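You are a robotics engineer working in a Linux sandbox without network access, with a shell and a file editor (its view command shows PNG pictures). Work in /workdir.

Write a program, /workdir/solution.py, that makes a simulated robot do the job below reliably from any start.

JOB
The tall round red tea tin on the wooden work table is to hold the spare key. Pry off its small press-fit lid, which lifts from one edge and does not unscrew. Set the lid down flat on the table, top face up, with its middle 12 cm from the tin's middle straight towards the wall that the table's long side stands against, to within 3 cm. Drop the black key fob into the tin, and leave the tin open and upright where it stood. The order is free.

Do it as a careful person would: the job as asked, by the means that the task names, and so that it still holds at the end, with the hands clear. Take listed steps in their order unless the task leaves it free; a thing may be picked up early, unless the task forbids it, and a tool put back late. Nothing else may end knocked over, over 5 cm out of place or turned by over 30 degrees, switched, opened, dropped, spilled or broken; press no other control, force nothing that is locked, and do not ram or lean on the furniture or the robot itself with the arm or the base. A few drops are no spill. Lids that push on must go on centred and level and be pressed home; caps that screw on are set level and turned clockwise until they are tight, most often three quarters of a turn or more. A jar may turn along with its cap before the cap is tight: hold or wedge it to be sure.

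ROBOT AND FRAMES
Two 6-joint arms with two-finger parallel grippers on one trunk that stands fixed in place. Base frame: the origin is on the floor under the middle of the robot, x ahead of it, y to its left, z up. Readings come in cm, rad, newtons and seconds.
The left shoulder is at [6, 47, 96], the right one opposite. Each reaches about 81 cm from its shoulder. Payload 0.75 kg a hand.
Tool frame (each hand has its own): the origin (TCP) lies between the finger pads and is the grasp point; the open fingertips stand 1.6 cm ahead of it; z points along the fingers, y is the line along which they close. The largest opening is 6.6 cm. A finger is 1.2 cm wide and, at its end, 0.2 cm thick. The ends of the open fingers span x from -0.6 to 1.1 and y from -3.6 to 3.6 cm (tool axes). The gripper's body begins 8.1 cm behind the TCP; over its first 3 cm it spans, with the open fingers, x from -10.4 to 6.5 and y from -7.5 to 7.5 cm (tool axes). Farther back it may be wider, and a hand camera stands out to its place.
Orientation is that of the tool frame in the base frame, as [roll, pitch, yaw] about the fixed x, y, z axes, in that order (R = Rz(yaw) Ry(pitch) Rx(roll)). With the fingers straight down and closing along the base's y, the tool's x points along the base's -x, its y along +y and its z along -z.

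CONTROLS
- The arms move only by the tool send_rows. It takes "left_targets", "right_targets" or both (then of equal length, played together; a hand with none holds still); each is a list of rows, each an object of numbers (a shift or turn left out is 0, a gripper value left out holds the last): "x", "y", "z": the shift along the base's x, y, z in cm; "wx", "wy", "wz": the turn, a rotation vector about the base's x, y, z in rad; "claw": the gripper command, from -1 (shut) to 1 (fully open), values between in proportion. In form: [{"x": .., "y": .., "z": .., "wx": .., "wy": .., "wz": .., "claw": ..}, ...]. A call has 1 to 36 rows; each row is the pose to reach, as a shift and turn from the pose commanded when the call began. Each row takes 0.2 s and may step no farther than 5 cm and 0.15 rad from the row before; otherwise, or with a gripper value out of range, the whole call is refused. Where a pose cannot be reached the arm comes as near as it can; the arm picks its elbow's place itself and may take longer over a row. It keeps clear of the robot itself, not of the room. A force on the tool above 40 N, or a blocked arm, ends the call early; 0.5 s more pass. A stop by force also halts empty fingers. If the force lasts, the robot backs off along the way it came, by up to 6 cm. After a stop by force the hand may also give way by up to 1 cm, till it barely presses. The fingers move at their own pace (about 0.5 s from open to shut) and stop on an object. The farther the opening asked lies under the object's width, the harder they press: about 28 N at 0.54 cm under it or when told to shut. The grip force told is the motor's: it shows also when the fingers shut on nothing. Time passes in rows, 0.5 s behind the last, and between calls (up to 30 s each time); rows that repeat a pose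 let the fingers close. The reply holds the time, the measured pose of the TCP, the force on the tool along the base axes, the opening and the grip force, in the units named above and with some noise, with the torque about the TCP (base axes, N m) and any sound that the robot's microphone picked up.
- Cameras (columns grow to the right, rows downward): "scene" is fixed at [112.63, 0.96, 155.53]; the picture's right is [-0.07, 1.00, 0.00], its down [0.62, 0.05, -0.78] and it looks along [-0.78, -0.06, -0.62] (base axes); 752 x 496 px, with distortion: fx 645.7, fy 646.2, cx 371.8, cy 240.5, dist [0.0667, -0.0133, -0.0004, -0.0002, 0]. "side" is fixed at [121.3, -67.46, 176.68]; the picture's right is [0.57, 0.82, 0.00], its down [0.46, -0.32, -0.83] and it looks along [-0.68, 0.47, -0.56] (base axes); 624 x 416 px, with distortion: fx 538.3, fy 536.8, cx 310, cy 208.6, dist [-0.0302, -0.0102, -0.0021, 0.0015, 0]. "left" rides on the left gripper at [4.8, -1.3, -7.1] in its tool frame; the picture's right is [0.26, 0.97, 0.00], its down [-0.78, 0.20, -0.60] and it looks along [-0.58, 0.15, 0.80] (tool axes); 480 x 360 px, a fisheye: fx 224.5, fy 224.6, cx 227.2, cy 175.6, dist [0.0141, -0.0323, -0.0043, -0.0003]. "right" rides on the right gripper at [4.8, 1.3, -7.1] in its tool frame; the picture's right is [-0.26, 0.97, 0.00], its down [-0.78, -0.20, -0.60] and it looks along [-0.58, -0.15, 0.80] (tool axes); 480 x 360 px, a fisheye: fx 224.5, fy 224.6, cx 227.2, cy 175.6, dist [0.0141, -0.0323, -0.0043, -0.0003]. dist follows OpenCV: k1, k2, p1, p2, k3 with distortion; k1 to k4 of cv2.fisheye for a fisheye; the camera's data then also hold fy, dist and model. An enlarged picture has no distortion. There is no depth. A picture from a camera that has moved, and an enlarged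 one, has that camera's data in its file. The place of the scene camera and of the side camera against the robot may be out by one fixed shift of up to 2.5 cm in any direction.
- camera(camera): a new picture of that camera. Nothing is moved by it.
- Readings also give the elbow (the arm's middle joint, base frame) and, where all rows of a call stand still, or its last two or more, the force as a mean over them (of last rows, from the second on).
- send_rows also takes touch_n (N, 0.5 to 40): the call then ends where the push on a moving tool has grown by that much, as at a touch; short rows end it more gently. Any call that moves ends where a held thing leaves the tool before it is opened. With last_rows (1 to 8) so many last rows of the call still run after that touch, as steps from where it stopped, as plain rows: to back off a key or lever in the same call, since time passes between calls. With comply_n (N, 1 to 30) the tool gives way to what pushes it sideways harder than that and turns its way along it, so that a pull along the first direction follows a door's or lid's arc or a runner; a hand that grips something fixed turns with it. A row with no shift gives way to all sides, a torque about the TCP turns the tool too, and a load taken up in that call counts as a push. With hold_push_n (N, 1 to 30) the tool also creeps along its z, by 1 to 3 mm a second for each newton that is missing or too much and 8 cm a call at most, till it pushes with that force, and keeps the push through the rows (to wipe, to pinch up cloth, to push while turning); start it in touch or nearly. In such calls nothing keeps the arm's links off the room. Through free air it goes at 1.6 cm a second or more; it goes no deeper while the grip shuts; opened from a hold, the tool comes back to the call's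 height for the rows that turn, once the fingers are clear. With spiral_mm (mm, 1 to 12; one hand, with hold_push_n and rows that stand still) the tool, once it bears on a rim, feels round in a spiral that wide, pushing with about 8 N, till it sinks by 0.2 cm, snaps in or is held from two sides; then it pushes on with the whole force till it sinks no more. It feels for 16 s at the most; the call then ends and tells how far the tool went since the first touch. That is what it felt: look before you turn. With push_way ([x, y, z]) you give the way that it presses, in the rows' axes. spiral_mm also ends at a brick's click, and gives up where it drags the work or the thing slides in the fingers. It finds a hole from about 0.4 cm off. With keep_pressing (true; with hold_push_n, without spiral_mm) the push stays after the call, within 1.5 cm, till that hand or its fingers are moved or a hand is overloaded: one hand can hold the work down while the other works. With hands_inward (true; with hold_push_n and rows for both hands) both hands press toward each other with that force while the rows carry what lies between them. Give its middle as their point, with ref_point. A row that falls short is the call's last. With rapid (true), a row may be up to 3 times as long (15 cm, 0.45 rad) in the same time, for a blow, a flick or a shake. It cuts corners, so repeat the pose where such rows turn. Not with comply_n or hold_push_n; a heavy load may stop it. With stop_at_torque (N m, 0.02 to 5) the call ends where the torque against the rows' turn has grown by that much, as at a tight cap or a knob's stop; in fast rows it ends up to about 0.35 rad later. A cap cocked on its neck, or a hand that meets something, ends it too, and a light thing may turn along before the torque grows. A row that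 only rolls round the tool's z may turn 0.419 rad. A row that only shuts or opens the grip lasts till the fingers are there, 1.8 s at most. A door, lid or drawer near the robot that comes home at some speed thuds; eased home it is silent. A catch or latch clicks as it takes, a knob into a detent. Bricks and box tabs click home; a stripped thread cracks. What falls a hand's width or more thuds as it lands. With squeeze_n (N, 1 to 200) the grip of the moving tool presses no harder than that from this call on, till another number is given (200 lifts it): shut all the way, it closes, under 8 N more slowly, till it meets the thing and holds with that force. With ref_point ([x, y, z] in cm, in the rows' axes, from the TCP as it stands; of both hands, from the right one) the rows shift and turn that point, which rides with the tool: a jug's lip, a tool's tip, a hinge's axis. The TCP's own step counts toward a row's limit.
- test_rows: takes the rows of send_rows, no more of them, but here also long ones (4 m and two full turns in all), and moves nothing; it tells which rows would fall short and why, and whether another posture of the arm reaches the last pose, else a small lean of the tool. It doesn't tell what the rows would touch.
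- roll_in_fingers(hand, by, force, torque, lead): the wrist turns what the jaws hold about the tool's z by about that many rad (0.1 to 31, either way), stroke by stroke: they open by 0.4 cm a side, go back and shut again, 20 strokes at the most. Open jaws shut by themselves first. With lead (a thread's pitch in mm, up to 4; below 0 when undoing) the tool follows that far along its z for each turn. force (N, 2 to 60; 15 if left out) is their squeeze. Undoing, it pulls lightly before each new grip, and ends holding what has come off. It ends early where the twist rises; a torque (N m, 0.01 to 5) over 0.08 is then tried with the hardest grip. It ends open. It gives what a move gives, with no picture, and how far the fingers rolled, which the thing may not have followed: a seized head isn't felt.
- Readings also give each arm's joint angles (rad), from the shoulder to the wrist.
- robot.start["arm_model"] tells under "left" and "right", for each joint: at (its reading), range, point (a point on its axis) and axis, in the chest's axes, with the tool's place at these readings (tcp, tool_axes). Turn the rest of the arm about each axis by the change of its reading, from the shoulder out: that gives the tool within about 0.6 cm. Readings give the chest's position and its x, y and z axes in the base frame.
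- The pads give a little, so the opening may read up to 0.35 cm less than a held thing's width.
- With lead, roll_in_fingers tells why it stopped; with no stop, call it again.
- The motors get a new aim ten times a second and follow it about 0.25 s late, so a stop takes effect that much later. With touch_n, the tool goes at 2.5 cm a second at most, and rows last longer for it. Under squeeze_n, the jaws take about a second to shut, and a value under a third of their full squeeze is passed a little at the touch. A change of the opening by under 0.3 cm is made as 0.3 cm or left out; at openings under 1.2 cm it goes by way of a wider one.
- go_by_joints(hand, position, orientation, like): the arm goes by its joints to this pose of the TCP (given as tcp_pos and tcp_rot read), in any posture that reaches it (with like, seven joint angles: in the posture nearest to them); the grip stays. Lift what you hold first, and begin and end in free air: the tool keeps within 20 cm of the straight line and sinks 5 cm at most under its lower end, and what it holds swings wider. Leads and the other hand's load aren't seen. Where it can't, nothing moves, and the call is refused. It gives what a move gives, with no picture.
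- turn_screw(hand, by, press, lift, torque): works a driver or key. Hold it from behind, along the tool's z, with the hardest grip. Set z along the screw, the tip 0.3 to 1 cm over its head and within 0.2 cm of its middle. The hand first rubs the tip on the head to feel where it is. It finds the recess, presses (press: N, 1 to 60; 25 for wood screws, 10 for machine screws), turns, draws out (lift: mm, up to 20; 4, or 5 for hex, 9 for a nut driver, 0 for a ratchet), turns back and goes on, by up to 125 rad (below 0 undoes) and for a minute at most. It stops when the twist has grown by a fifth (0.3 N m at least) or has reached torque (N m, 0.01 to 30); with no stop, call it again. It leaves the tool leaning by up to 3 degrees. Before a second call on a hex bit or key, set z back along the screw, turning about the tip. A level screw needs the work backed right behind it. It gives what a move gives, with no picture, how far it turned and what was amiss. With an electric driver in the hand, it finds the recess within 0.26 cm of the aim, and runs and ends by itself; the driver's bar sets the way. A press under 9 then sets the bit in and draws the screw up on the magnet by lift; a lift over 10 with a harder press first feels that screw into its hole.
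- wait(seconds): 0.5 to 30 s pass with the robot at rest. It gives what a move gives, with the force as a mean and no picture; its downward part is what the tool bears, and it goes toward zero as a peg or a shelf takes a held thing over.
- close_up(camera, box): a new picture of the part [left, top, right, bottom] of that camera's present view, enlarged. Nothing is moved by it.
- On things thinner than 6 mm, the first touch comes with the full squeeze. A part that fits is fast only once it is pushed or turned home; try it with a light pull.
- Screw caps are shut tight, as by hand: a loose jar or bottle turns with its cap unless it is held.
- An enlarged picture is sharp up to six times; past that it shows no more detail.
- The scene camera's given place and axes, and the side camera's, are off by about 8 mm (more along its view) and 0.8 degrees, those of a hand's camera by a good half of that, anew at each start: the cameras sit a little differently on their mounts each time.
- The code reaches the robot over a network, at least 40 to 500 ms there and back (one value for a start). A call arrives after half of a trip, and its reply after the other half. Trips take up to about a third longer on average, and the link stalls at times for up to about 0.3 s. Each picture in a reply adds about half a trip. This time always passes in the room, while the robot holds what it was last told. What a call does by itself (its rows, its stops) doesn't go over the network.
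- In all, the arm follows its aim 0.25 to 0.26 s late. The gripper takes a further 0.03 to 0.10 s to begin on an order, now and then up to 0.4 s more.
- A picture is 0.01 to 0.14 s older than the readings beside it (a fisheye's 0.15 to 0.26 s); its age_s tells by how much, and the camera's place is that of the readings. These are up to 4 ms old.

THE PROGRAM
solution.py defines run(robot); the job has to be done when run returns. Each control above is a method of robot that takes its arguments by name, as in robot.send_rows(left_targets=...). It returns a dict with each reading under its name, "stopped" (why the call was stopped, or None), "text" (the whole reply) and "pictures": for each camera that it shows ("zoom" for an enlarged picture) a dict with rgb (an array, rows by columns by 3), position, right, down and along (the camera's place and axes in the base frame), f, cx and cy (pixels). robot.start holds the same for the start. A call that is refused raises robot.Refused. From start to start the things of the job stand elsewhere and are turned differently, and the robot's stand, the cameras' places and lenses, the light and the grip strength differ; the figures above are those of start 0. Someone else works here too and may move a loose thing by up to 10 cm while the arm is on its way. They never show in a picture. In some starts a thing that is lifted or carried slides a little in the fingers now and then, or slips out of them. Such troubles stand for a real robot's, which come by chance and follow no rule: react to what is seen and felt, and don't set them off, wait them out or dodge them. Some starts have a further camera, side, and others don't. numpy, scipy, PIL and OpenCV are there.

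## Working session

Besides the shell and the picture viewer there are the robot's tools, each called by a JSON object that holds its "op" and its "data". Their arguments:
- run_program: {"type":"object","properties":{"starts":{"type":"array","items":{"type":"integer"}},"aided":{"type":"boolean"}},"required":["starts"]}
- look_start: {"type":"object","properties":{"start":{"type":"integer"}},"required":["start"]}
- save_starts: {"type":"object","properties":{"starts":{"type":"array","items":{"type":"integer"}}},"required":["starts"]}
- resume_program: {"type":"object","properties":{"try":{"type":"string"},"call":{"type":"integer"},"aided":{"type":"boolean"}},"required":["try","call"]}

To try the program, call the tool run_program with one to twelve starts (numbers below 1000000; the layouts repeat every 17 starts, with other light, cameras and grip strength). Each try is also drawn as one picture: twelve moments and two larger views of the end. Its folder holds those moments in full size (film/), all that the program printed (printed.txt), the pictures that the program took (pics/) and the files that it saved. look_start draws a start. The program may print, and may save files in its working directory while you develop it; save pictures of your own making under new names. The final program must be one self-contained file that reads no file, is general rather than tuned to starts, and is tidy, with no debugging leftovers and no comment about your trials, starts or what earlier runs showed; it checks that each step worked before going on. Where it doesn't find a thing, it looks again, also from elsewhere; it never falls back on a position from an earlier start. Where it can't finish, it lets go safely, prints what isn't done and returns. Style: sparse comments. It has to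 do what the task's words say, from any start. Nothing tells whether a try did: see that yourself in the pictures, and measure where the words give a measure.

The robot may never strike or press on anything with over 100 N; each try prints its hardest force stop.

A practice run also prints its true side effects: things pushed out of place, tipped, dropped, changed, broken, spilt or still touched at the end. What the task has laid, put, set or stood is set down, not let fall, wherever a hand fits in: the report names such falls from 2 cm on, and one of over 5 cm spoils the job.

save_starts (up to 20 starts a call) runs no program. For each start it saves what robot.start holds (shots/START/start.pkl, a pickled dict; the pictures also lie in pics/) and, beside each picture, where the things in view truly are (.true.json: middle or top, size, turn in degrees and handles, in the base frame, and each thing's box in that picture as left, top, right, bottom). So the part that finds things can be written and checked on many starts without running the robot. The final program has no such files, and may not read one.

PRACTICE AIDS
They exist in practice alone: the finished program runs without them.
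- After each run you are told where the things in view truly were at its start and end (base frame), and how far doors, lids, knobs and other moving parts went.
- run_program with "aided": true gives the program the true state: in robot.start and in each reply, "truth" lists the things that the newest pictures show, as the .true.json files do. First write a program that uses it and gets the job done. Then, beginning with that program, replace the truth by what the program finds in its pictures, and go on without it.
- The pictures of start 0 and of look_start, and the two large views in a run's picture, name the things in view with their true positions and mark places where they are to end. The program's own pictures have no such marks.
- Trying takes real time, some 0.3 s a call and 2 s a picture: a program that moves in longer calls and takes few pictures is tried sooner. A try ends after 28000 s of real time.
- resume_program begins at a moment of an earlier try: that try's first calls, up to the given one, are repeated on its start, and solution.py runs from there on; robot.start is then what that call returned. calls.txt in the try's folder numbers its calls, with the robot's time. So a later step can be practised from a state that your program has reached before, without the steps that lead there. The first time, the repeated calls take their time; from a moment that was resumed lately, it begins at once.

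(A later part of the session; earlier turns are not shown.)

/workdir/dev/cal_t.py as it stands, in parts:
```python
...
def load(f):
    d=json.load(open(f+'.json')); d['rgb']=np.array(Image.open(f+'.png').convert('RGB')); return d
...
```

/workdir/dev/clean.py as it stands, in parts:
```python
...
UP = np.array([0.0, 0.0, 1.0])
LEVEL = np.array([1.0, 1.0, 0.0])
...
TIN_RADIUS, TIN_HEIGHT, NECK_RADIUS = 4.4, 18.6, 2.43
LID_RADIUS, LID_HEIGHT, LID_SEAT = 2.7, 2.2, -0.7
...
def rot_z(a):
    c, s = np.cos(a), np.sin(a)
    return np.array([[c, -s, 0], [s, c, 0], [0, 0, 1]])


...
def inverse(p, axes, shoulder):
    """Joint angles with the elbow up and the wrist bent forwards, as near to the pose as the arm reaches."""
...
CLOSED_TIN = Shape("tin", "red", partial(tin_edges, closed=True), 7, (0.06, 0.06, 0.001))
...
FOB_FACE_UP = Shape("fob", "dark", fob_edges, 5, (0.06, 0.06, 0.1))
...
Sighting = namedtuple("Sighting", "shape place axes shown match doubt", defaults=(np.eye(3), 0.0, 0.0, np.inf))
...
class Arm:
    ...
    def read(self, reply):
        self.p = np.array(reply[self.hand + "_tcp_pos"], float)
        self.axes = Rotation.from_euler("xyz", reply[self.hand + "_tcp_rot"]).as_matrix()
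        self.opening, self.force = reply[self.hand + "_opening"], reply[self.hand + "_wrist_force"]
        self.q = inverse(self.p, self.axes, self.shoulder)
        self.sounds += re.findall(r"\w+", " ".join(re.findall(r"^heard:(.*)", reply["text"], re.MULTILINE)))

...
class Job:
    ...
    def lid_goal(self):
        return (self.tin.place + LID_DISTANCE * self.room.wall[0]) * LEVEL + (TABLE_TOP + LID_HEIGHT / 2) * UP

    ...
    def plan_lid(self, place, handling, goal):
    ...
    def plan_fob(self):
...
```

```bash
cd /workdir; awk '$1>=200' runs/017_start36/log.txt | cut -c1-230 | sed 's/T\[42.0, 12.2, 87.3\] y-178 t0 L\[41.6, 24.3, 79.1\] y167 t0//' | grep -v "  pic" | head -70; for s in 29 30 31 32 33 40 41; do echo == $s; grep -B3 -A1 "rows . 3 \[0 0 0\] 1 " runs/017_start$s/log.txt | tail -5 | cut -c1-250; done
```

```text
 200  221.6   rows l 4 [ 0.05 -0.24  4.36]  -> [35.28 -3.   83.7 ] [-3.11  0.35  3.02] F [-2.  1. -8.] o 3.28   F[34.8, -3.6, 82.6] y173 t0
 201  221.6   fit fob [36.33 -3.27 82.42] moved [ 0.13 -0.1   0.31] up [0.06 0.03 1.  ] s 0.87 m 0.99 d 0.03
 202  229.8   rows l 36 [ 6.74 15.95 30.86]  -> [ 42.49  12.08 117.69] [ 3.1  -1.14 -1.28] F [ 2. -1.  6.] o 3.28   F[42.4, 10.3, 117.2] y-53 t86
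 203  231.4   rows l 5 [ -1.1    1.57 -11.5 ]  -> [ 41.34  13.69 106.26] [ 3.14 -1.17 -1.31] F [3. 0. 5.] o 3.28   F[40.9, 11.9, 105.8] y-52 t88
 204  231.4   fit fob [ 41.9   12.72 105.09] moved [ 0.15  0.19 -0.03] up [-0.26  0.97 -0.01] s 0.81 m 0.91 d 0.04
 204  231.4   fit tin [43.13 12.97 97.4 ] moved [1.17 0.62 0.8 ] up [-0.04  0.03  1.  ] s 0.51 m 1.00 d 0.29
 205  233.2   rows l 3 [1.52 0.21 0.41]  -> [ 42.65  13.97 105.98] [-3.14 -1.17 -1.31] F [-13.   5.  -3.] o 3.28   F[42.2, 12.1, 105.5] y-53 t88
 206  233.2   fit fob [ 43.22  12.99 104.85] moved [ 0.01 -0.02  0.04] up [-0.26  0.97 -0.01] s 0.81 m 0.92 d 0.04
 206  233.2   fit tin [43.28 12.86 97.49] moved [ 0.15 -0.1   0.08] up [-0.04  0.03  1.  ] s 0.60 m 1.00 d 0.23
 207  235.2   rows l 4 [-0.11  0.09 -2.01]  -> [ 42.69  13.96 104.61] [-3.14 -1.17 -1.31] F [ 2. -2.  6.] o 3.28   F[42.2, 12.1, 104.2] y-50 t88
 208  235.2   fit fob [ 43.25  12.96 103.49] moved [-0.01 -0.02  0.01] up [-0.26  0.97 -0.01] s 0.81 m 0.91 d 0.04
 208  235.2   fit tin [43.18 12.87 97.61] moved [-0.09  0.01  0.12] up [-0.05  0.04  1.  ] s 0.60 m 1.00 d 0.22
 209  237.2   rows l 4 [-0.09  0.02 -1.5 ]  -> [ 42.63  13.96 103.18] [ 3.14 -1.16 -1.31] F [ 2. -1.  5.] o 3.28   F[42.1, 12.1, 102.7] y-51 t88
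 210  237.2   fit fob [ 43.19  12.95 102.08] moved [ 0.01 -0.01  0.03] up [-0.26  0.96  0.01] s 0.81 m 0.83 d 0.05
 210  237.2   fit tin [43.21 12.92 97.57] moved [ 0.03  0.05 -0.04] up [-0.04  0.04  1.  ] s 0.59 m 1.00 d 0.23
 211  238.5   rows l 1 [-0.02  0.02 -0.35]  -> [ 42.54  14.02 102.82] [ 3.14 -1.16 -1.31] F [ 3. -0.  5.] o 3.28   F[42.0, 12.1, 102.4] y-49 t88
 212  239.3   rows l 1 [-0.02  0.02 -0.35]  -> [ 42.57  13.99 102.44] [ 3.14 -1.16 -1.31] F [ 2. -1.  6.] o 3.28   F[42.0, 12.1, 102.0] y-50 t88
 213  240.2   rows l 1 [-0.02  0.02 -0.35]  -> [ 42.5   14.03 102.13] [ 3.14 -1.16 -1.31] F [ 4. -0.  5.] o 3.28   F[41.9, 12.1, 101.7] y-49 t88
 214  241.0   rows l 1 [-0.02  0.02 -0.35]  -> [ 42.52  14.03 101.83] [ 3.14 -1.16 -1.31] F [ 2. -0.  6.] o 3.28   F[41.9, 12.1, 101.4] y-50 t88
 215  241.8   rows l 1 [-0.02  0.02 -0.35]  -> [ 42.51  14.02 101.66] [ 3.14 -1.17 -1.3 ] F [ 3. -0.  6.] o 3.28   F[41.9, 12.1, 101.2] y-46 t88
 216  242.6   rows l 1 [-0.02  0.02 -0.35]  -> [ 42.55  14.01 101.64] [ 3.13 -1.18 -1.3 ] F [ 1.  0. 10.] o 3.28   F[41.9, 12.1, 101.2] y-38 t88
 217  243.6   rows l 1 [ 0.1  -0.05  2.17]  -> [ 42.52  14.05 101.66] [-3.14 -1.18 -1.31] F [ 1.  0. -7.] o 3.28   F[41.9, 12.2, 101.2] y-47 t88
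 218  244.8   rows l 3 [-0.1  -0.28  3.07]  -> [ 42.7   13.88 104.12] [-3.13 -1.16 -1.32] F [-0.  1. -8.] o 3.28   F[42.2, 12.0, 103.7] y-60 t87
 219  244.8   fit fob [ 43.23  12.9  103.01] moved [-0.04  0.02 -0.01] up [-0.26  0.97  0.  ] s 0.81 m 0.92 d 0.04
 219  244.8   fit tin [43.16 12.89 97.68] moved [-0.06 -0.03  0.11] up [-0.04  0.04  1.  ] s 0.61 m 1.00 d 0.22
 220  246.6   rows l 3 [-0.16  0.04 -3.31]  -> [ 42.35  13.86 102.96] [-3.14 -1.16 -1.32] F [ 1. -2.  6.] o 3.28   F[41.8, 12.0, 102.5] y-54 t87
 221  246.6   fit fob [ 42.87  12.84 101.82] moved [ 0.01 -0.03 -0.03] up [-0.25  0.97  0.01] s 0.81 m 0.85 d 0.05
 221  246.6   fit tin [43.19 12.95 97.63] moved [ 0.04  0.06 -0.05] up [-0.04  0.04  1.  ] s 0.57 m 0.99 d 0.25
 222  248.4   rows l 3 [ 0.55 -0.03  3.42]  -> [ 42.98  13.73 104.21] [ 3.14 -1.16 -1.31] F [-1. -1. -8.] o 3.28   F[42.4, 11.9, 103.7] y-54 t87
 223  248.4   fit fob [ 43.52  12.75 103.11] moved [0.01 0.03 0.05] up [-0.25  0.97  0.  ] s 0.81 m 0.92 d 0.04
 223  248.4   fit tin [43.21 12.85 97.5 ] moved [ 0.02 -0.11 -0.13] up [-0.04  0.04  1.  ] s 0.62 m 1.00 d 0.22
 224  250.3   rows l 4 [-0.24  0.11 -3.53]  -> [ 42.67  13.92 102.85] [-3.14 -1.17 -1.31] F [ 4. -1.  6.] o 3.28   F[42.1, 12.0, 102.4] y-48 t88
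 225  250.3   fit fob [ 43.23  12.91 101.72] moved [ 0.01 -0.02 -0.04] up [-0.27  0.96  0.01] s 0.81 m 0.82 d 0.05
 225  250.3   fit tin [43.22 12.98 97.58] moved [0.01 0.13 0.08] up [-0.05  0.04  1.  ] s 0.56 m 1.00 d 0.23
 226  251.7   rows l 1 [-0.02  0.02 -0.35]  -> [ 42.63  13.95 102.53] [ 3.14 -1.17 -1.3 ] F [ 4. -1.  5.] o 3.28   F[42.0, 12.0, 102.1] y-47 t88
 227  252.5   rows l 1 [-0.02  0.02 -0.35]  -> [ 42.65  13.95 102.17] [ 3.14 -1.17 -1.31] F [ 3. -1.  5.] o 3.28   F[42.1, 12.0, 101.7] y-47 t88
 228  253.3   rows l 1 [-0.02  0.02 -0.35]  -> [ 42.59  13.97 101.76] [ 3.14 -1.17 -1.31] F [ 2. -1.  5.] o 3.28   F[42.0, 12.1, 101.4] y-46 t88
 229  254.2   rows l 1 [-0.02  0.02 -0.35]  -> [ 42.57  13.98 101.65] [ 3.14 -1.17 -1.3 ] F [ 2. -0.  7.] o 3.28   F[42.0, 12.1, 101.2] y-43 t88
 230  255.0   rows l 1 [-0.03  0.02 -0.35]  -> [ 42.54  13.99 101.14] [-3.14 -1.17 -1.31] F [ 2. -1.  6.] o 3.28   F[41.9, 12.1, 100.7] y-47 t88
 231  255.8   rows l 1 [-0.02  0.02 -0.35]  -> [ 42.57  13.96 100.81] [-3.14 -1.17 -1.31] F [ 2. -1.  6.] o 3.28   F[42.0, 12.1, 100.4] y-47 t88
 232  256.6   rows l 1 [-0.03  0.02 -0.35]  -> [ 42.55  14.03 100.51] [-3.14 -1.17 -1.31] F [ 3. -2.  6.] o 3.28   F[41.9, 12.1, 100.1] y-46 t88
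 233  257.4   rows l 1 [-0.02  0.02 -0.35]  -> [ 42.49  14.07 100.19] [-3.14 -1.17 -1.31] F [ 3. -1.  6.] o 3.28   F[41.8, 12.1, 99.8] y-47 t88
 234  258.2   rows l 1 [-0.02  0.02 -0.35]  -> [42.52 14.07 99.75] [ 3.14 -1.17 -1.3 ] F [ 4. -1.  6.] o 3.28  T[41.9, 12.2, 87.3] y-178 t0 L[41.6, 24.3, 79.1] y167 t0 F[41.8, 12.1, 99.4] y-44 t88
 235  259.6   rows l 3 [0 0 0] 1 -> [42.49 14.1  99.67] [-3.14 -1.17 -1.3 ] F [ 2. -0.  5.] o 6.58  heard: thud  F[43.0, 12.0, 83.1] y-17 t90
 236  261.1   rows l 4 [ 0.02 -0.    6.02]  -> [ 42.56  14.14 103.72] [-3.14 -1.17 -1.3 ] F [-0.  0. -8.] o 6.58   F[43.0, 12.0, 83.1] y-17 t90
 237  267.9   rows l 31 [-12.79  33.02  11.85]  -> [ 30.21  47.06 116.89] [-3.12 -0.04  3.13] F [ 1. -1. -9.] o 6.58  
 238  268.7   rows l 1 [-0.28 -0.11 -1.21]  -> [ 29.87  47.08 116.17] [ 3.13 -0.    3.14] F [11.  2.  9.] o 6.58  
 238  268.7 survey
 240  268.7   fit tin [41.95 12.35 96.6 ] moved [-0.82 -0.32  0.  ] up [-0.  0.  1.] s 1.00 m 0.94 d 0.13
 241  268.7   fit tin [41.95 12.35 96.6 ] moved [-0.  0.  0.] up [-0.  0.  1.] s 1.00 m 0.94 d 0.13
 243  268.7   fit lid [41.48 24.68 78.71] moved [-0.12  0.14 -0.39] up [-0.01  0.01  1.  ] s 1.00 m 1.00 d 0.20
 243  268.7   fit wood True 47 [0.3  0.33 0.35]
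 244  268.7   fit fob [ 41.13 -18.57  78.7 ] moved [ 4.88  1.18 -0.05] up [0. 0. 1.] s 1.00 m 0.24 d 0.34
 244  268.7   fit fob- [ 34.51 -18.56  78.79] moved [-1.74  1.19  0.04] up [0. 0. 1.] s 1.00 m 0.65 d 0.36
 245  268.7   fit tin [41.39 13.93 96.6 ] moved [-0.56  1.58  0.  ] up [0. 0. 1.] s 1.00 m 0.92 d 0.21
 247  268.7   fit fob [19.67 17.55 78.73] moved [-3.08 -0.45 -0.02] up [-0.01  0.    1.  ] s 1.00 m 0.14 d 0.30
 247  268.7   fit fob- [21.84 17.28 78.76] moved [-0.91 -0.72  0.01] up [ 0. -0.  1.] s 1.00 m 0.43 d 0.30
 247  268.7 survey -> tin [41.95 12.35 96.6 ] lid [41.48 24.68 78.71] goal [42.08 24.35 79.1 ] fob None wall [0.01 1.  ] 61 |  F[43.0, 12.0, 83.1] y-17 t90
== 29
 104  111.8   rows l 1 [-0.01 -0.01 -0.35]  -> [ 61.1   17.97 100.06] [ 3.14  1.17 -2.88] F [ 3. -4.  7.] o 3.3  T[61.6, 17.3, 87.3] y-179 t0 L[61.9, 29.6, 79.1] y158 t0 F[61.5, 17.6, 96.9] y-103 t89
 105  112.6   rows l 1 [-0.01 -0.01 -0.35]  -> [61.15 17.92 99.73] [ 3.14  1.17 -2.88] F [ 3. -4.  5.] o 3.3  T[61.6, 17.3, 87.3] y-179 t0 L[61.9, 29.6, 79.1] y158 t0 F[61.5, 17.5, 96.6] y-104 t89
 106  113.4   rows l 1 [-0.01 -0.01 -0.35]  -> [61.16 17.88 99.35] [-3.14  1.17 -2.88] F [ 3. -3.  5.] o 3.3  T[61.6, 17.3, 87.3] y-179 t0 L[61.9, 29.6, 79.1] y158 t0 F[61.5, 17.5, 96.2] y-104 t89
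 107  114.7   rows l 3 [0 0 0] 1 -> [61.09 17.85 99.07] [ 3.13  1.16 -2.89] F [ 3. -5.  5.] o 6.6  heard: thud T[61.6, 17.2, 87.3] y-179 t0 L[61.9, 29.6, 79.1] y158 t0 F[61.6, 16.8, 81.3] y-33 t136
 108  116.1   rows l 4 [0.04 0.06 7.53]  -> [ 61.37  17.64 103.86] [-3.1   1.17 -2.84] F [-1.  2. -9.] o 6.6  T[61.6, 17.2, 87.3] y-179 t0 L[61.9, 29.6, 79.1] y158 t0 F[61.6, 16.8, 81.3] y-33 t136
== 30
  89  110.7   rows l 1 [ 0.01  0.03 -0.35]  -> [ 36.08  12.95 100.74] [3.14 1.16 2.88] F [-2. -4.  6.] o 3.29  T[37.8, 12.5, 87.3] y-179 t0 L[37.2, 24.5, 79.1] y168 t0 F[37.4, 12.3, 99.8] y-120 t91
  90  111.6   rows l 1 [ 0.01  0.03 -0.35]  -> [ 36.09  12.96 100.33] [3.14 1.16 2.88] F [-1. -2.  6.] o 3.29  T[37.8, 12.5, 87.3] y-179 t0 L[37.2, 24.5, 79.1] y168 t0 F[37.4, 12.3, 99.4] y-121 t91
  91  112.4   rows l 1 [ 0.01  0.03 -0.35]  -> [ 36.09  12.99 100.03] [3.14 1.16 2.88] F [-1. -2.  6.] o 3.29  T[37.8, 12.5, 87.3] y-179 t0 L[37.2, 24.5, 79.1] y168 t0 F[37.4, 12.4, 99.1] y-121 t91
  92  113.9   rows l 3 [0 0 0] 1 -> [36.09 13.02 99.9 ] [3.13 1.16 2.87] F [-2.  1.  3.] o 6.57  heard: thud T[37.8, 12.5, 87.3] y-179 t0 L[37.2, 24.5, 79.1] y168 t0 F[38.0, 13.0, 83.1] y0 t90
  93  115.5   rows l 4 [0.16 0.07 5.62]  -> [ 36.27  12.94 103.61] [3.11 1.16 2.85] F [ -0.   0. -10.] o 6.57  T[37.8, 12.5, 87.3] y-179 t0 L[37.2, 24.5, 79.1] y168 t0 F[38.0, 13.0, 83.1] y1 t90
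== 31
  94  129.2   rows l 1 [ 0.01  0.04 -0.35]  -> [ 43.4   27.16 101.71] [3.13 1.37 1.55] F [3. 0. 6.] o 3.3  T[42.1, 25.4, 87.3] y177 t0 L[41.3, 37.2, 79.1] y171 t0 F[42.0, 25.4, 97.4] y45 t86
  95  130.2   rows l 1 [ 0.01  0.04 -0.35]  -> [ 43.31  27.15 101.4 ] [3.12 1.37 1.55] F [3. 1. 5.] o 3.3  T[42.1, 25.4, 87.3] y177 t0 L[41.3, 37.2, 79.1] y171 t0 F[41.9, 25.4, 97.1] y44 t86
  96  131.3   rows l 1 [ 0.01  0.04 -0.35]  -> [ 43.36  27.26 101.11] [3.12 1.37 1.55] F [ 2. -1.  6.] o 3.3  T[42.1, 25.4, 87.3] y177 t0 L[41.3, 37.2, 79.1] y171 t0 F[42.0, 25.4, 96.8] y44 t86
  97  133.1   rows l 3 [0 0 0] 1 -> [ 43.34  27.24 100.95] [3.13 1.37 1.56] F [ 4. -1.  3.] o 6.6  heard: thud T[42.1, 25.5, 87.3] y177 t0 L[41.3, 37.2, 79.1] y171 t0 F[43.1, 26.9, 82.7] y-109 t105
  98  134.7   rows l 4 [-0.09  0.02  5.56]  -> [ 43.48  27.32 104.91] [3.13 1.36 1.56] F [-1. -1. -8.] o 6.6  T[42.1, 25.5, 87.3] y177 t0 L[41.3, 37.2, 79.1] y171 t0 F[43.1, 26.9, 82.7] y-109 t105
== 32
  88  110.4   rows l 1 [-0.01 -0.   -0.35]  -> [ 52.17  22.37 100.54] [-3.12  1.26 -2.86] F [ 3. -2.  6.] o 3.29  T[52.8, 23.1, 87.3] y180 t0 L[52.7, 35.4, 79.1] y145 t0 F[52.8, 23.4, 99.6] y50 t89
  89  111.3   rows l 1 [-0.01 -0.   -0.35]  -> [ 52.16  22.37 100.19] [-3.12  1.26 -2.86] F [ 2. -2.  5.] o 3.29  T[52.8, 23.1, 87.3] y180 t0 L[52.7, 35.4, 79.1] y145 t0 F[52.8, 23.4, 99.2] y47 t89
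  90  112.2   rows l 1 [-0.01 -0.   -0.35]  -> [52.08 22.43 99.8 ] [-3.12  1.26 -2.86] F [ 2. -3.  5.] o 3.29  T[52.8, 23.2, 87.3] y180 t0 L[52.7, 35.4, 79.1] y145 t0 F[52.8, 23.5, 98.9] y47 t89
  91  113.7   rows l 3 [0 0 0] 1 -> [52.04 22.44 99.61] [ 3.14  1.26 -2.88] F [0. 1. 3.] o 6.6  heard: thud T[52.8, 23.0, 87.3] y180 t0 L[52.7, 35.4, 79.1] y145 t0 F[52.6, 21.1, 83.1] y-29 t90
  92  115.2   rows l 4 [0.06 0.11 5.87]  -> [ 52.13  22.4  103.48] [ 3.14  1.26 -2.88] F [-0.  2. -7.] o 6.6  T[52.8, 23.0, 87.3] y180 t0 L[52.7, 35.4, 79.1] y145 t0 F[52.6, 21.1, 83.1] y-29 t90
== 33
 155  257.9   rows r 1 [-0.04 -0.   -0.35]  -> [ 43.05  -1.35 100.26] [ 3.13 -1.48  1.58] F [2. 1. 5.] o 3.3  T[42.2, 0.4, 87.3] y138 t0 L[49.9, 9.7, 79.1] y126 t0 F[42.2, 0.2, 97.5] y163 t91
 156  259.2   rows r 1 [-0.04 -0.   -0.35]  -> [42.96 -1.41 99.92] [ 3.12 -1.48  1.59] F [2. 2. 5.] o 3.3  T[42.2, 0.4, 87.3] y138 t0 L[49.9, 9.7, 79.1] y126 t0 F[42.2, 0.2, 97.2] y162 t91
 157  260.4   rows r 1 [-0.04 -0.   -0.35]  -> [43.   -1.4  99.55] [ 3.12 -1.48  1.59] F [2. 1. 5.] o 3.3  T[42.2, 0.4, 87.3] y138 t0 L[49.9, 9.7, 79.1] y126 t0 F[42.2, 0.2, 96.8] y162 t91
 158  262.2   rows r 3 [0 0 0] 1 -> [42.94 -1.34 99.49] [-3.08 -1.48  1.51] F [3. 1. 4.] o 6.59  heard: thud T[42.2, 0.4, 87.3] y138 t0 L[49.9, 9.7, 79.1] y126 t0 F[42.3, 0.7, 81.2] y60 t138
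 159  264.1   rows r 4 [ 0.12 -0.01  5.94]  -> [ 43.1   -1.22 102.98] [-3.   -1.47  1.43] F [ 0. -0. -8.] o 6.59  T[42.2, 0.4, 87.3] y138 t0 L[49.9, 9.7, 79.1] y126 t0 F[42.3, 0.7, 81.2] y60 t138
== 40
  98  105.5   rows l 1 [ 0.    0.02 -0.35]  -> [ 33.35  24.24 101.39] [-3.14  1.19  1.57] F [3. 0. 6.] o 3.29  T[32.6, 23.2, 87.3] y-179 t0 L[31.8, 34.8, 79.1] y-163 t0 F[32.3, 23.1, 97.2] y66 t86
  99  106.3   rows l 1 [ 0.    0.02 -0.35]  -> [ 33.38  24.25 101.03] [3.14 1.19 1.57] F [ 3. -0.  6.] o 3.29  T[32.6, 23.2, 87.3] y-179 t0 L[31.8, 34.8, 79.1] y-163 t0 F[32.3, 23.1, 96.8] y65 t86
 100  107.0   rows l 1 [ 0.    0.02 -0.35]  -> [ 33.44  24.31 100.71] [3.14 1.19 1.57] F [ 2. -0.  7.] o 3.29  T[32.6, 23.2, 87.3] y-179 t0 L[31.8, 34.8, 79.1] y-163 t0 F[32.4, 23.1, 96.5] y65 t86
 101  108.4   rows l 3 [0 0 0] 1 -> [ 33.4   24.31 100.61] [3.14 1.19 1.57] F [1. 0. 5.] o 6.59  heard: thud T[32.6, 23.2, 87.3] y-179 t0 L[31.8, 34.8, 79.1] y-163 t0 F[33.1, 23.7, 81.5] y-29 t131
 102  109.8   rows l 4 [-0.04 -0.    4.81]  -> [ 33.28  24.37 104.06] [-3.1   1.18  1.62] F [ -0.  -2. -10.] o 6.59  T[32.6, 23.2, 87.3] y-179 t0 L[31.8, 34.8, 79.1] y-163 t0 F[33.1, 23.7, 81.5] y-29 t131
== 41
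 114  131.3   rows l 1 [ 0.01  0.   -0.35]  -> [34.03 32.27 99.46] [-3.14 -1.16 -1.58] F [3. 1. 6.] o 3.28  T[34.2, 31.1, 87.3] y-177 t0 L[33.7, 43.1, 79.1] y-146 t0 F[33.9, 31.2, 99.6] y-155 t89
 115  132.1   rows l 1 [ 0.01  0.   -0.35]  -> [34.12 32.27 99.06] [-3.14 -1.16 -1.57] F [3. 2. 6.] o 3.28  T[34.2, 31.1, 87.3] y-177 t0 L[33.7, 43.1, 79.1] y-146 t0 F[34.0, 31.2, 99.2] y-155 t89
 116  132.9   rows l 1 [ 0.01  0.   -0.35]  -> [34.17 32.29 98.66] [-3.14 -1.16 -1.57] F [2. 2. 6.] o 3.28  T[34.2, 31.1, 87.3] y-177 t0 L[33.7, 43.1, 79.1] y-146 t0 F[34.1, 31.2, 98.8] y-154 t89
 117  134.3   rows l 3 [0 0 0] 1 -> [34.17 32.27 98.63] [-3.13 -1.17 -1.58] F [2. 0. 5.] o 6.58  heard: thud T[34.1, 31.0, 87.3] y-177 t0 L[33.7, 43.1, 79.1] y-146 t0 F[33.7, 30.5, 83.1] y-68 t90
 118  135.7   rows l 4 [0.04 0.03 4.93]  -> [ 34.04  32.24 102.54] [ 3.14 -1.16 -1.56] F [-1. -1. -9.] o 6.58  T[34.1, 31.0, 87.3] y-177 t0 L[33.7, 43.1, 79.1] y-146 t0 F[33.7, 30.5, 83.1] y-68 t90
```

```bash
cd /workdir; ls runs/017_start36/film; ls runs/017_start36/pics | head -5; python3 -c "
import json,glob
f=sorted(glob.glob('shots/2/pics/*scene.true.json'))
print(f); print(open(f[0]).read()[:3000])"
```

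```text
00_0s.png
01_14s.png
02_32s.png
03_55s.png
04_76s.png
05_97s.png
06_120s.png
07_143s.png
08_181s.png
09_206s.png
10_243s.png
11_273s.png
000_left.json
000_left.png
000_right.json
000_right.png
000_scene.json
['shots/2/pics/000_scene.true.json']
{"time_s": 0.0, "things": [{"name": "round red tea caddy", "centre": [42.1, 12.1, 87.3], "size": [8.8, 8.8, 18.6], "yaw": -180.0, "tilt": 0, "foot_top_z": [78.0, 96.6], "box": [513, 309, 596, 421]}, {"name": "round red tea caddy lid", "centre": [42.1, 12.1, 95.9], "size": [5.4, 5.4, 2.2], "yaw": -180.0, "tilt": 0, "foot_top_z": [94.8, 97.0], "box": [544, 299, 589, 341]}, {"name": "work table", "top": [100.0, 35.5, 78.0], "size": [144.0, 52.0], "yaw": -180.0}, {"name": "key fob", "centre": [34.8, -3.0, 78.7], "size": [9.4, 3.4, 1.5], "yaw": 172.0, "tilt": 0, "foot_top_z": [78.0, 79.5], "box": [421, 355, 450, 404]}, {"name": "round caddy", "top": [42.1, 12.1, 78.4], "size": [6.1, 6.1], "yaw": -180.0}]}
```

```bash
cd /workdir; python3 - <<'E'
import json,glob,numpy as np
for s in range(17):
    th={}
    for f in glob.glob(f'shots/{s}/pics/*.true.json'):
        for t in json.load(open(f))['things']: th[t['name']]=t
    T=th.get('round red tea caddy',{}).get('centre'); F=th.get('key fob',{}); tb=th.get('work table')
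    print(s,T and T[:2],F.get('centre',[0,0])[:2],F.get('yaw'),tb and (tb['top'][:2],tb['size'],tb['yaw']),[ (n,t.get('centre',t.get('top'))) for n,t in th.items() if n not in('round red tea caddy','key fob','work table','round red tea caddy lid','round caddy')])
E
ls dev
```

```text
0 [55.7, 17.8] [47.1, 1.0] -63.0 ([105.0, 40.5], [144.0, 52.0], -180.0) []
1 [56.2, 12.1] [35.3, 7.9] 145.0 ([100.0, 35.5], [144.0, 52.0], 180.0) []
2 [42.1, 12.1] [34.8, -3.0] 172.0 ([100.0, 35.5], [144.0, 52.0], -180.0) []
3 [35.7, 21.2] [37.8, 7.8] 70.0 ([100.0, 35.5], [144.0, 52.0], -180.0) []
4 [59.6, 22.3] [37.3, 1.6] 44.0 ([100.0, 40.5], [144.0, 52.0], -180.0) []
5 [52.7, 9.2] [48.5, -0.5] 17.0 ([105.0, 35.5], [144.0, 52.0], -180.0) []
6 [32.6, 23.3] [28.4, 13.3] 144.0 ([100.0, 35.5], [144.0, 52.0], -180.0) []
7 [33.9, 31.2] [28.6, 11.8] -126.0 ([100.0, 35.5], [144.0, 52.0], -180.0) []
8 [38.7, 19.1] [44.2, 6.6] 111.0 ([100.0, 35.5], [144.0, 52.0], -180.0) []
9 [41.5, 13.7] [28.6, -0.6] 8.0 ([100.0, 40.5], [144.0, 52.0], -180.0) []
10 [55.8, 2.6] [43.0, -17.5] -4.0 ([117.0, -24.4], [144.0, 52.0], 135.0) []
11 [43.6, 20.7] [49.9, 4.3] 106.0 ([105.0, 35.5], [144.0, 52.0], -180.0) []
12 [61.5, 17.0] [46.6, -3.1] -12.0 ([105.0, 40.5], [144.0, 52.0], -180.0) []
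13 [38.0, 12.3] [34.6, 1.1] -152.0 ([100.0, 35.5], [144.0, 52.0], -180.0) []
14 [42.2, 25.6] [34.3, 12.0] 155.0 ([100.0, 40.5], [144.0, 52.0], -180.0) []
15 [52.8, 23.1] [29.3, 6.7] -79.0 ([100.0, 35.5], [144.0, 52.0], -180.0) []
16 [41.9, 0.5] [33.9, -13.7] 59.0 ([110.0, -31.5], [144.0, 52.0], 135.0) []
build.sh
cal_f.py
cal_f2.py
cal_k.py
cal_t.py
cal_w.py
clean.py
e1.py
e2.py
e3.py
e4.py
e5.py
e6.py
fit0.py
kin.py
lg.sh
lib0.py
m0.py
m1.py
mont.py
mv.py
p_arm.py
p_arm0.py
p_arm2.py
p_arm2_v1.py
p_cam.py
p_const.py
p_head.py
p_job.py
p_job_v1.py
p_kin.py
p_kin2.py
p_room.py
p_room2.py
p_see.py
par.py
reach.py
sv.py
t_btn.py
t_fob.py
t_glob.py
t_mask.py
t_near.py
t_wall.py
tail.py
x.py
x_fr.py
x_pry.py
```

View /workdir/runs/017_start33/film.png

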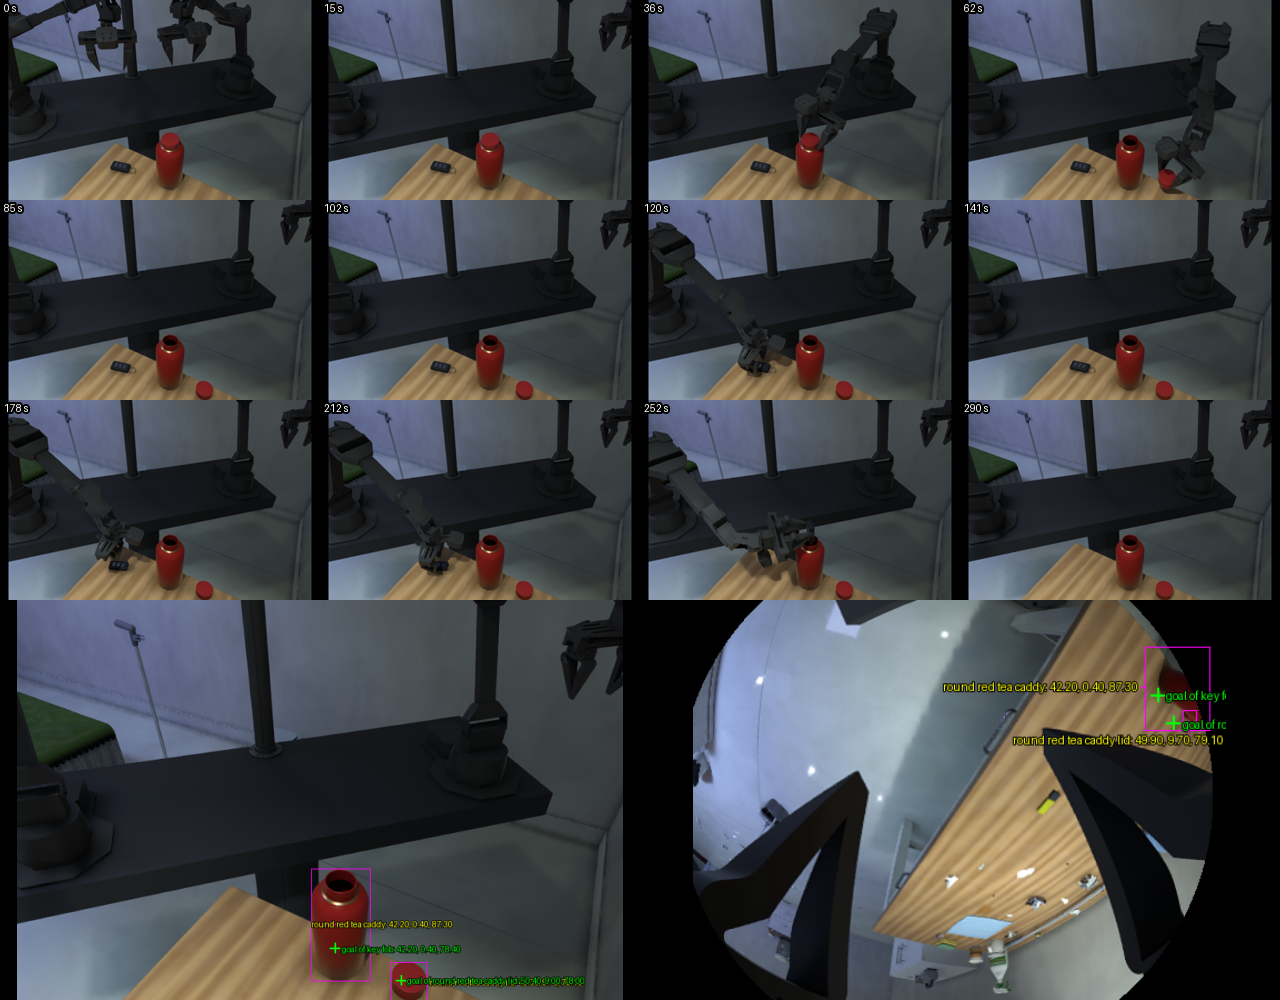

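```bash
cd /workdir; grep -h "survey ->" runs/014_start20/log.txt | cut -c1-260; grep -o "F\[[-0-9., ]*\] y[-0-9]*" runs/014_start20/log.txt | uniq | head -8; cat > dev/cover.py <<'E'
import sys,json,glob,pickle,numpy as np
sys.path.insert(0,'/workdir/dev')
from clean import *
from multiprocessing import Pool
class R: pass
def setup(s):
    r=R(); r.start=pickle.load(open(f'/workdir/shots/{s}/start.pkl','rb'))
    th={}
    for f in glob.glob(f'/workdir/shots/{s}/pics/*.true.json'):
        for t in json.load(open(f))['things']: th[t['name']]=t
    j=Job(r)
    for a in j.arms:
        a.p,a.axes=a.home; a.q=inverse(a.p,a.axes,a.shoulder)
    tb=th['work table']; n=rot_z(np.radians(tb['yaw']))@[0,-1,0]
    j.room.wall=(n,np.dot(n,tb['top'])+26)
    return j,np.array(th['round red tea caddy']['centre']),np.array(th['key fob']['centre']),np.radians(th['key fob']['yaw'])
def one(s):
    j,T,F,yaw=setup(s); rng=np.random.default_rng(s); out=[]
    for k in range(24):
        t,f,y=T.copy(),F.copy(),yaw
        a=rng.uniform(0,6.283); d=rng.uniform(3,10)*np.array([np.cos(a),np.sin(a),0])
        if k%2: t+=d
        else: f+=d; y+=rng.normal()*0.5
        ax=rot_z(y); pts=f+np.outer([-3,0,3],ax[:,0])
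        if np.linalg.norm((pts-t)[:,:2],axis=1).min()<6.6 or min(t[0]-3,f[0])<24: continue
        j.tin=Sighting(CLOSED_TIN,t*LEVEL+96.6*UP); j.fob=Sighting(FOB_FACE_UP,f,ax)
        j.room.posts={'tin':(j.tin.place,TIN_RADIUS,19),'fob':(f+np.outer([-2,0,2],ax[:,0]),1.8,1.5)}
        try: j.plan_lid(j.tin.place+LID_SEAT*UP,'tin',j.lid_goal()); l=1
        except Trouble: l=0
        j.room.posts['lid']=j.lid_goal(),LID_RADIUS,LID_HEIGHT
        p=j.plan_fob() is not None
        out.append((s,k%2,l,p,t[:2].round(),f[:2].round(),round(np.degrees(y)),round(np.linalg.norm((f-t)[:2]),1)))
    return out
if __name__=='__main__':
    res=sum(Pool().map(one,range(17)),[])
    for m in (0,1):
        r=[x for x in res if x[1]==m]; print('moved',['fob','tin'][m],len(r),'lid ok',sum(x[2] for x in r),'fob ok',sum(x[3] for x in r))
    for x in res:
        if not(x[2] and x[3]): print(x)
E
nproc; time python3 dev/cover.py
```

```text
  12    2.3 survey -> tin [35.14 23.26 97.41] lid False goal [35.16 35.26 79.1 ] fob [36.6   9.26 78.57] wall [0. 1.] 64
  59   61.8 survey -> tin [35.69 22.19 96.77] lid [35.8  35.27 79.06] goal [35.71 34.19 79.1 ] fob [37.24  7.44 78.6 ] wall [0. 1.] 64
  91  104.1 survey -> tin [35.89 21.98 96.89] lid [35.98 35.14 79.1 ] goal [35.91 33.98 79.1 ] fob [37.37  7.51 78.63] wall [0. 1.] 64
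 136  161.1 survey -> tin [36.1  21.79 97.03] lid [36.17 35.01 79.13] goal [36.12 33.79 79.1 ] fob None wall [0. 1.] 64
F[37.8, 7.8, 78.7] y70
F[37.8, 8.0, 82.3] y70
F[37.8, 7.9, 79.8] y70
F[37.8, 7.8, 79.5] y70
F[37.8, 7.9, 79.2] y70
F[37.8, 7.9, 78.8] y70
F[37.8, 7.9, 78.7] y70
F[37.8, 8.0, 78.8] y71
2
moved fob 179 lid ok 179 fob ok 167
moved tin 189 lid ok 184 fob ok 170
(0, 1, 1, False, array([47., 15.]), array([47.,  1.]), -63, np.float64(14.2))
(0, 0, 1, False, array([56., 18.]), array([48., -2.]), -130, np.float64(20.9))
(0, 0, 1, False, array([56., 18.]), array([51.,  9.]), -72, np.float64(9.8))
(0, 1, 1, False, array([51., 12.]), array([47.,  1.]), -63, np.float64(11.7))
(0, 1, 1, False, array([53., 11.]), array([47.,  1.]), -63, np.float64(11.3))
(0, 1, 1, False, array([55., 11.]), array([47.,  1.]), -63, np.float64(12.6))
(0, 0, 1, False, array([56., 18.]), array([51.,  6.]), -43, np.float64(12.8))
(5, 1, 1, False, array([62., 12.]), array([48., -0.]), 17, np.float64(18.7))
(5, 1, 1, False, array([60., 12.]), array([48., -0.]), 17, np.float64(17.1))
(5, 1, 1, False, array([57., 16.]), array([48., -0.]), 17, np.float64(18.3))
(5, 1, 1, False, array([62., 10.]), array([48., -0.]), 17, np.float64(17.3))
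(6, 1, 1, False, array([31., 20.]), array([28., 13.]), 144, np.float64(7.0))
(6, 1, 1, False, array([36., 18.]), array([28., 13.]), 144, np.float64(9.3))
(6, 0, 1, False, array([33., 23.]), array([25., 22.]), 119, np.float64(7.8))
(8, 0, 1, False, array([39., 19.]), array([40., 10.]), 137, np.float64(8.7))
(8, 0, 1, False, array([39., 19.]), array([44., 11.]), 136, np.float64(9.6))
(8, 1, 1, False, array([34., 15.]), array([44.,  7.]), 111, np.float64(13.1))
(8, 1, 1, False, array([41., 17.]), array([44.,  7.]), 111, np.float64(10.5))
(8, 1, 1, False, array([37., 15.]), array([44.,  7.]), 111, np.float64(10.5))
(10, 1, 0, True, array([56., -6.]), array([ 43., -18.]), -4, np.float64(17.2))
(10, 1, 0, True, array([62.,  1.]), array([ 43., -18.]), -4, np.float64(27.0))
(10, 1, 0, True, array([59., -6.]), array([ 43., -18.]), -4, np.float64(19.8))
(11, 0, 1, False, array([44., 21.]), array([53.,  3.]), 104, np.float64(20.3))
(11, 1, 1, False, array([51., 18.]), array([50.,  4.]), 106, np.float64(14.1))
(11, 0, 1, False, array([44., 21.]), array([45.,  9.]), 125, np.float64(11.7))
(11, 1, 1, False, array([46., 14.]), array([50.,  4.]), 106, np.float64(10.7))
(11, 0, 1, False, array([44., 21.]), array([54.,  4.]), 117, np.float64(20.0))
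(11, 1, 1, False, array([46., 18.]), array([50.,  4.]), 106, np.float64(14.0))
(11, 1, 1, False, array([48., 17.]), array([50.,  4.]), 106, np.float64(12.8))
(11, 1, 1, False, array([47., 18.]), array([50.,  4.]), 106, np.float64(14.0))
(12, 1, 0, True, array([69., 12.]), array([47., -3.]), -12, np.float64(26.5))
(12, 0, 1, False, array([62., 17.]), array([54., -6.]), -33, np.float64(24.4))
(12, 0, 1, False, array([62., 17.]), array([ 49., -10.]), -28, np.float64(30.3))
(12, 0, 1, False, array([62., 17.]), array([51., -6.]), 16, np.float64(25.3))
(12, 1, 0, True, array([71., 14.]), array([47., -3.]), -12, np.float64(29.4))
(13, 1, 1, False, array([31., 11.]), array([35.,  1.]), -152, np.float64(10.6))
real	1m35.349s
user	2m58.147s
sys	0m0.231s
```

```bash
cd /workdir; python3 - <<'E'
import glob,re,numpy as np
for f in sorted(glob.glob('runs/01[4-7]*/log.txt')):
    last={}; out=[]
    for l in open(f):
        for k,v in re.findall(r'([TLF])\[([-\d., ]+)\] y',l):
            p=np.array(eval(v))
            if k in last and abs(p[2]-last[k][2])<0.3 and np.linalg.norm(p-last[k])>1.5 and p[2]<90: out.append((l[:11],k,last[k].tolist(),p.tolist()))
            last[k]=p
    print(f,out)
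E
grep -v -e "  pic" -e "  rows" runs/014_start20/log.txt | cut -c1-150 | sed -n 18,60p; cat runs/014_start20/printed.txt
```

```text
runs/014_start17/log.txt []
runs/014_start18/log.txt []
runs/014_start20/log.txt []
runs/014_start21/log.txt []
runs/014_start22/log.txt []
runs/014_start27/log.txt [('  51   56.3', 'T', [56.0, 2.8, 87.3], [55.9, 5.0, 87.4])]
runs/015_start21/log.txt []
runs/016_start18/log.txt []
runs/016_start21/log.txt []
runs/016_start23/log.txt []
runs/016_start24/log.txt []
runs/016_start25/log.txt []
runs/016_start26/log.txt []
runs/016_start27/log.txt []
runs/016_start28/log.txt []
runs/017_start29/log.txt []
runs/017_start30/log.txt []
runs/017_start31/log.txt []
runs/017_start32/log.txt []
runs/017_start33/log.txt []
runs/017_start36/log.txt []
runs/017_start40/log.txt []
runs/017_start41/log.txt []
  41   37.7   fit tin [35.69 22.19 96.11] moved [ 0.23  0.25 -0.09] up [ 0.   -0.07  1.  ] s 0.79 m 0.97 d 0.03
  41   37.7 set_down
  55   61.8 survey
  57   61.8   fit tin [35.2  23.85 96.77] moved [-0.56 -0.34  0.17] up [0.01 0.01 1.  ] s 1.00 m 0.98 d 0.19
  57   61.8   fit tin [34.95 24.13 96.54] moved [-0.74  1.94 -0.22] up [0.01 0.02 1.  ] s 1.00 m 0.95 d 0.34
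  58   61.8   fit lid [35.8  35.27 79.06] moved [-0.63 -0.59 -0.04] up [0.01 0.01 1.  ] s 0.66 m 1.00 d 0.32
  58   61.8   fit tin [39.64 22.9  96.75] moved [ 3.96  0.72 -0.02] up [0.01 0.01 1.  ] s 0.41 m 0.36 d 0.44
  59   61.8   fit fob [37.24  7.44 78.6 ] moved [-0.01  0.44 -0.15] up [-0.01  0.01  1.  ] s 1.00 m 0.99 d 0.29
  59   61.8 survey -> tin [35.69 22.19 96.77] lid [35.8  35.27 79.06] goal [35.71 34.19 79.1 ] fob [37.24  7.44 78.6 ] wall [0. 1.] 64
  59   61.8 drop_fob
  59   61.8 plan_fob
  59   61.8 plan_fob -> ('left', array([0. , 0.2, 0. ]), ()) 0.3s
  59   61.8 take
  63   74.1   fit fob [38.31  7.65 79.76] moved [1.06 0.21 1.16] up [ 0.05 -0.01  1.  ] s 1.00 m 0.89 d 0.10
  66   76.8   fit fob [38.23  7.85 78.86] moved [-0.07  0.19 -0.9 ] up [-0.02 -0.06  1.  ] s 1.00 m 1.00 d 0.06
  68   78.4   fit fob [38.27  7.68 78.97] moved [ 0.04 -0.17  0.11] up [ 0.01 -0.06  1.  ] s 1.00 m 0.99 d 0.04
  70   80.3   fit fob [38.34  7.58 78.85] moved [ 0.08 -0.09 -0.12] up [-0.01 -0.06  1.  ] s 1.00 m 1.00 d 0.03
  73   83.8   fit fob [38.28  7.69 82.35] moved [0. 0. 0.] up [-0.   -0.08  1.  ] s 0.88 m 0.51 d 0.05
  73   83.8 drop_fob TROUBLE the fob is not where it was
  73   83.8 set_down
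  87  104.1 survey
  89  104.1   fit tin [35.89 21.98 96.89] moved [-0.5  -0.46  0.29] up [0.01 0.01 1.  ] s 1.00 m 0.98 d 0.19
  89  104.1   fit tin [35.63 22.28 96.65] moved [-0.26  0.3  -0.24] up [0.01 0.02 1.  ] s 1.00 m 0.96 d 0.34
  90  104.1   fit lid [35.98 35.14 79.1 ] moved [-0.57 -0.67 -0.  ] up [0.01 0.   1.  ] s 0.66 m 1.00 d 0.32
  90  104.1   fit tin [39.88 22.68 96.87] moved [ 3.99  0.7  -0.02] up [0.02 0.01 1.  ] s 0.41 m 0.38 d 0.44
  91  104.1   fit fob [37.37  7.51 78.63] moved [-0.13  0.51 -0.12] up [-0.01  0.01  1.  ] s 1.00 m 0.99 d 0.29
  91  104.1 survey -> tin [35.89 21.98 96.89] lid [35.98 35.14 79.1 ] goal [35.91 33.98 79.1 ] fob [37.37  7.51 78.63] wall [0. 1.] 64
  91  104.1 drop_fob
  91  104.1 plan_fob
  91  104.1 plan_fob -> ('left', array([0. , 0.2, 1. ]), ()) 0.2s
  91  104.1 take
  96  117.2   fit fob [38.24  8.28 78.94] moved [0.87 0.77 0.31] up [ 0.01 -0.08  1.  ] s 1.00 m 1.00 d 0.05
  99  120.0   fit fob [38.23  7.89 79.05] moved [-0.01 -0.39  0.11] up [ 0.01 -0.09  1.  ] s 1.00 m 0.97 d 0.02
 105  125.2   fit fob [38.09  7.68 79.1 ] moved [-0.14 -0.21  0.05] up [ 0.   -0.09  1.  ] s 1.00 m 0.96 d 0.02
 108  127.5   fit fob [38.09  7.68 79.1 ] moved [-0.  0.  0.] up [ 0.   -0.09  1.  ] s 1.00 m 0.94 d 0.02
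 111  130.9   fit fob [37.66  8.01 82.28] moved [-0.15  0.16  0.01] up [ 0.02 -0.11  0.99] s 0.87 m 0.97 d 0.03
 114  141.3   fit fob [ 35.54  21.68 105.06] moved [0.05 0.09 0.08] up [ 0.01  1.   -0.  ] s 0.81 m 0.99 d 0.04
 114  141.3   fit tin [34.72 20.93 95.58] moved [-1.17 -1.05 -1.31] up [-0.02 -0.01  1.  ] s 0.15 m 1.00 d 0.15
 117  143.8   fit fob [ 34.43  20.99 104.95] moved [0. 0. 0.] up [0.01 1.   0.  ] s 0.82 m 0.74 d 0.05
 117  143.8   fit tin [34.97 20.91 95.93] moved [ 0.25 -0.02  0.35] up [-0.02 -0.01  1.  ] s 0.16 m 1.00 d 0.11
 120  146.2   fit fob [ 34.77  20.92 102.78] moved [0. 0. 0.] up [0.01 1.   0.  ] s 0.82 m 0.73 d 0.05
 120  146.2   fit tin [34.96 20.73 96.18] moved [-0.   -0.18  0.25] up [-0.01 -0.02  1.  ] s 0.38 m 0.85 d 0.04
 122  148.1   fit fob [ 34.7   20.74 100.23] moved [0. 0. 0.] up [ 0.01  1.   -0.  ] s 0.79 m 0.97 d 0.04
Trying again: the fob is not where it was
Done.
```

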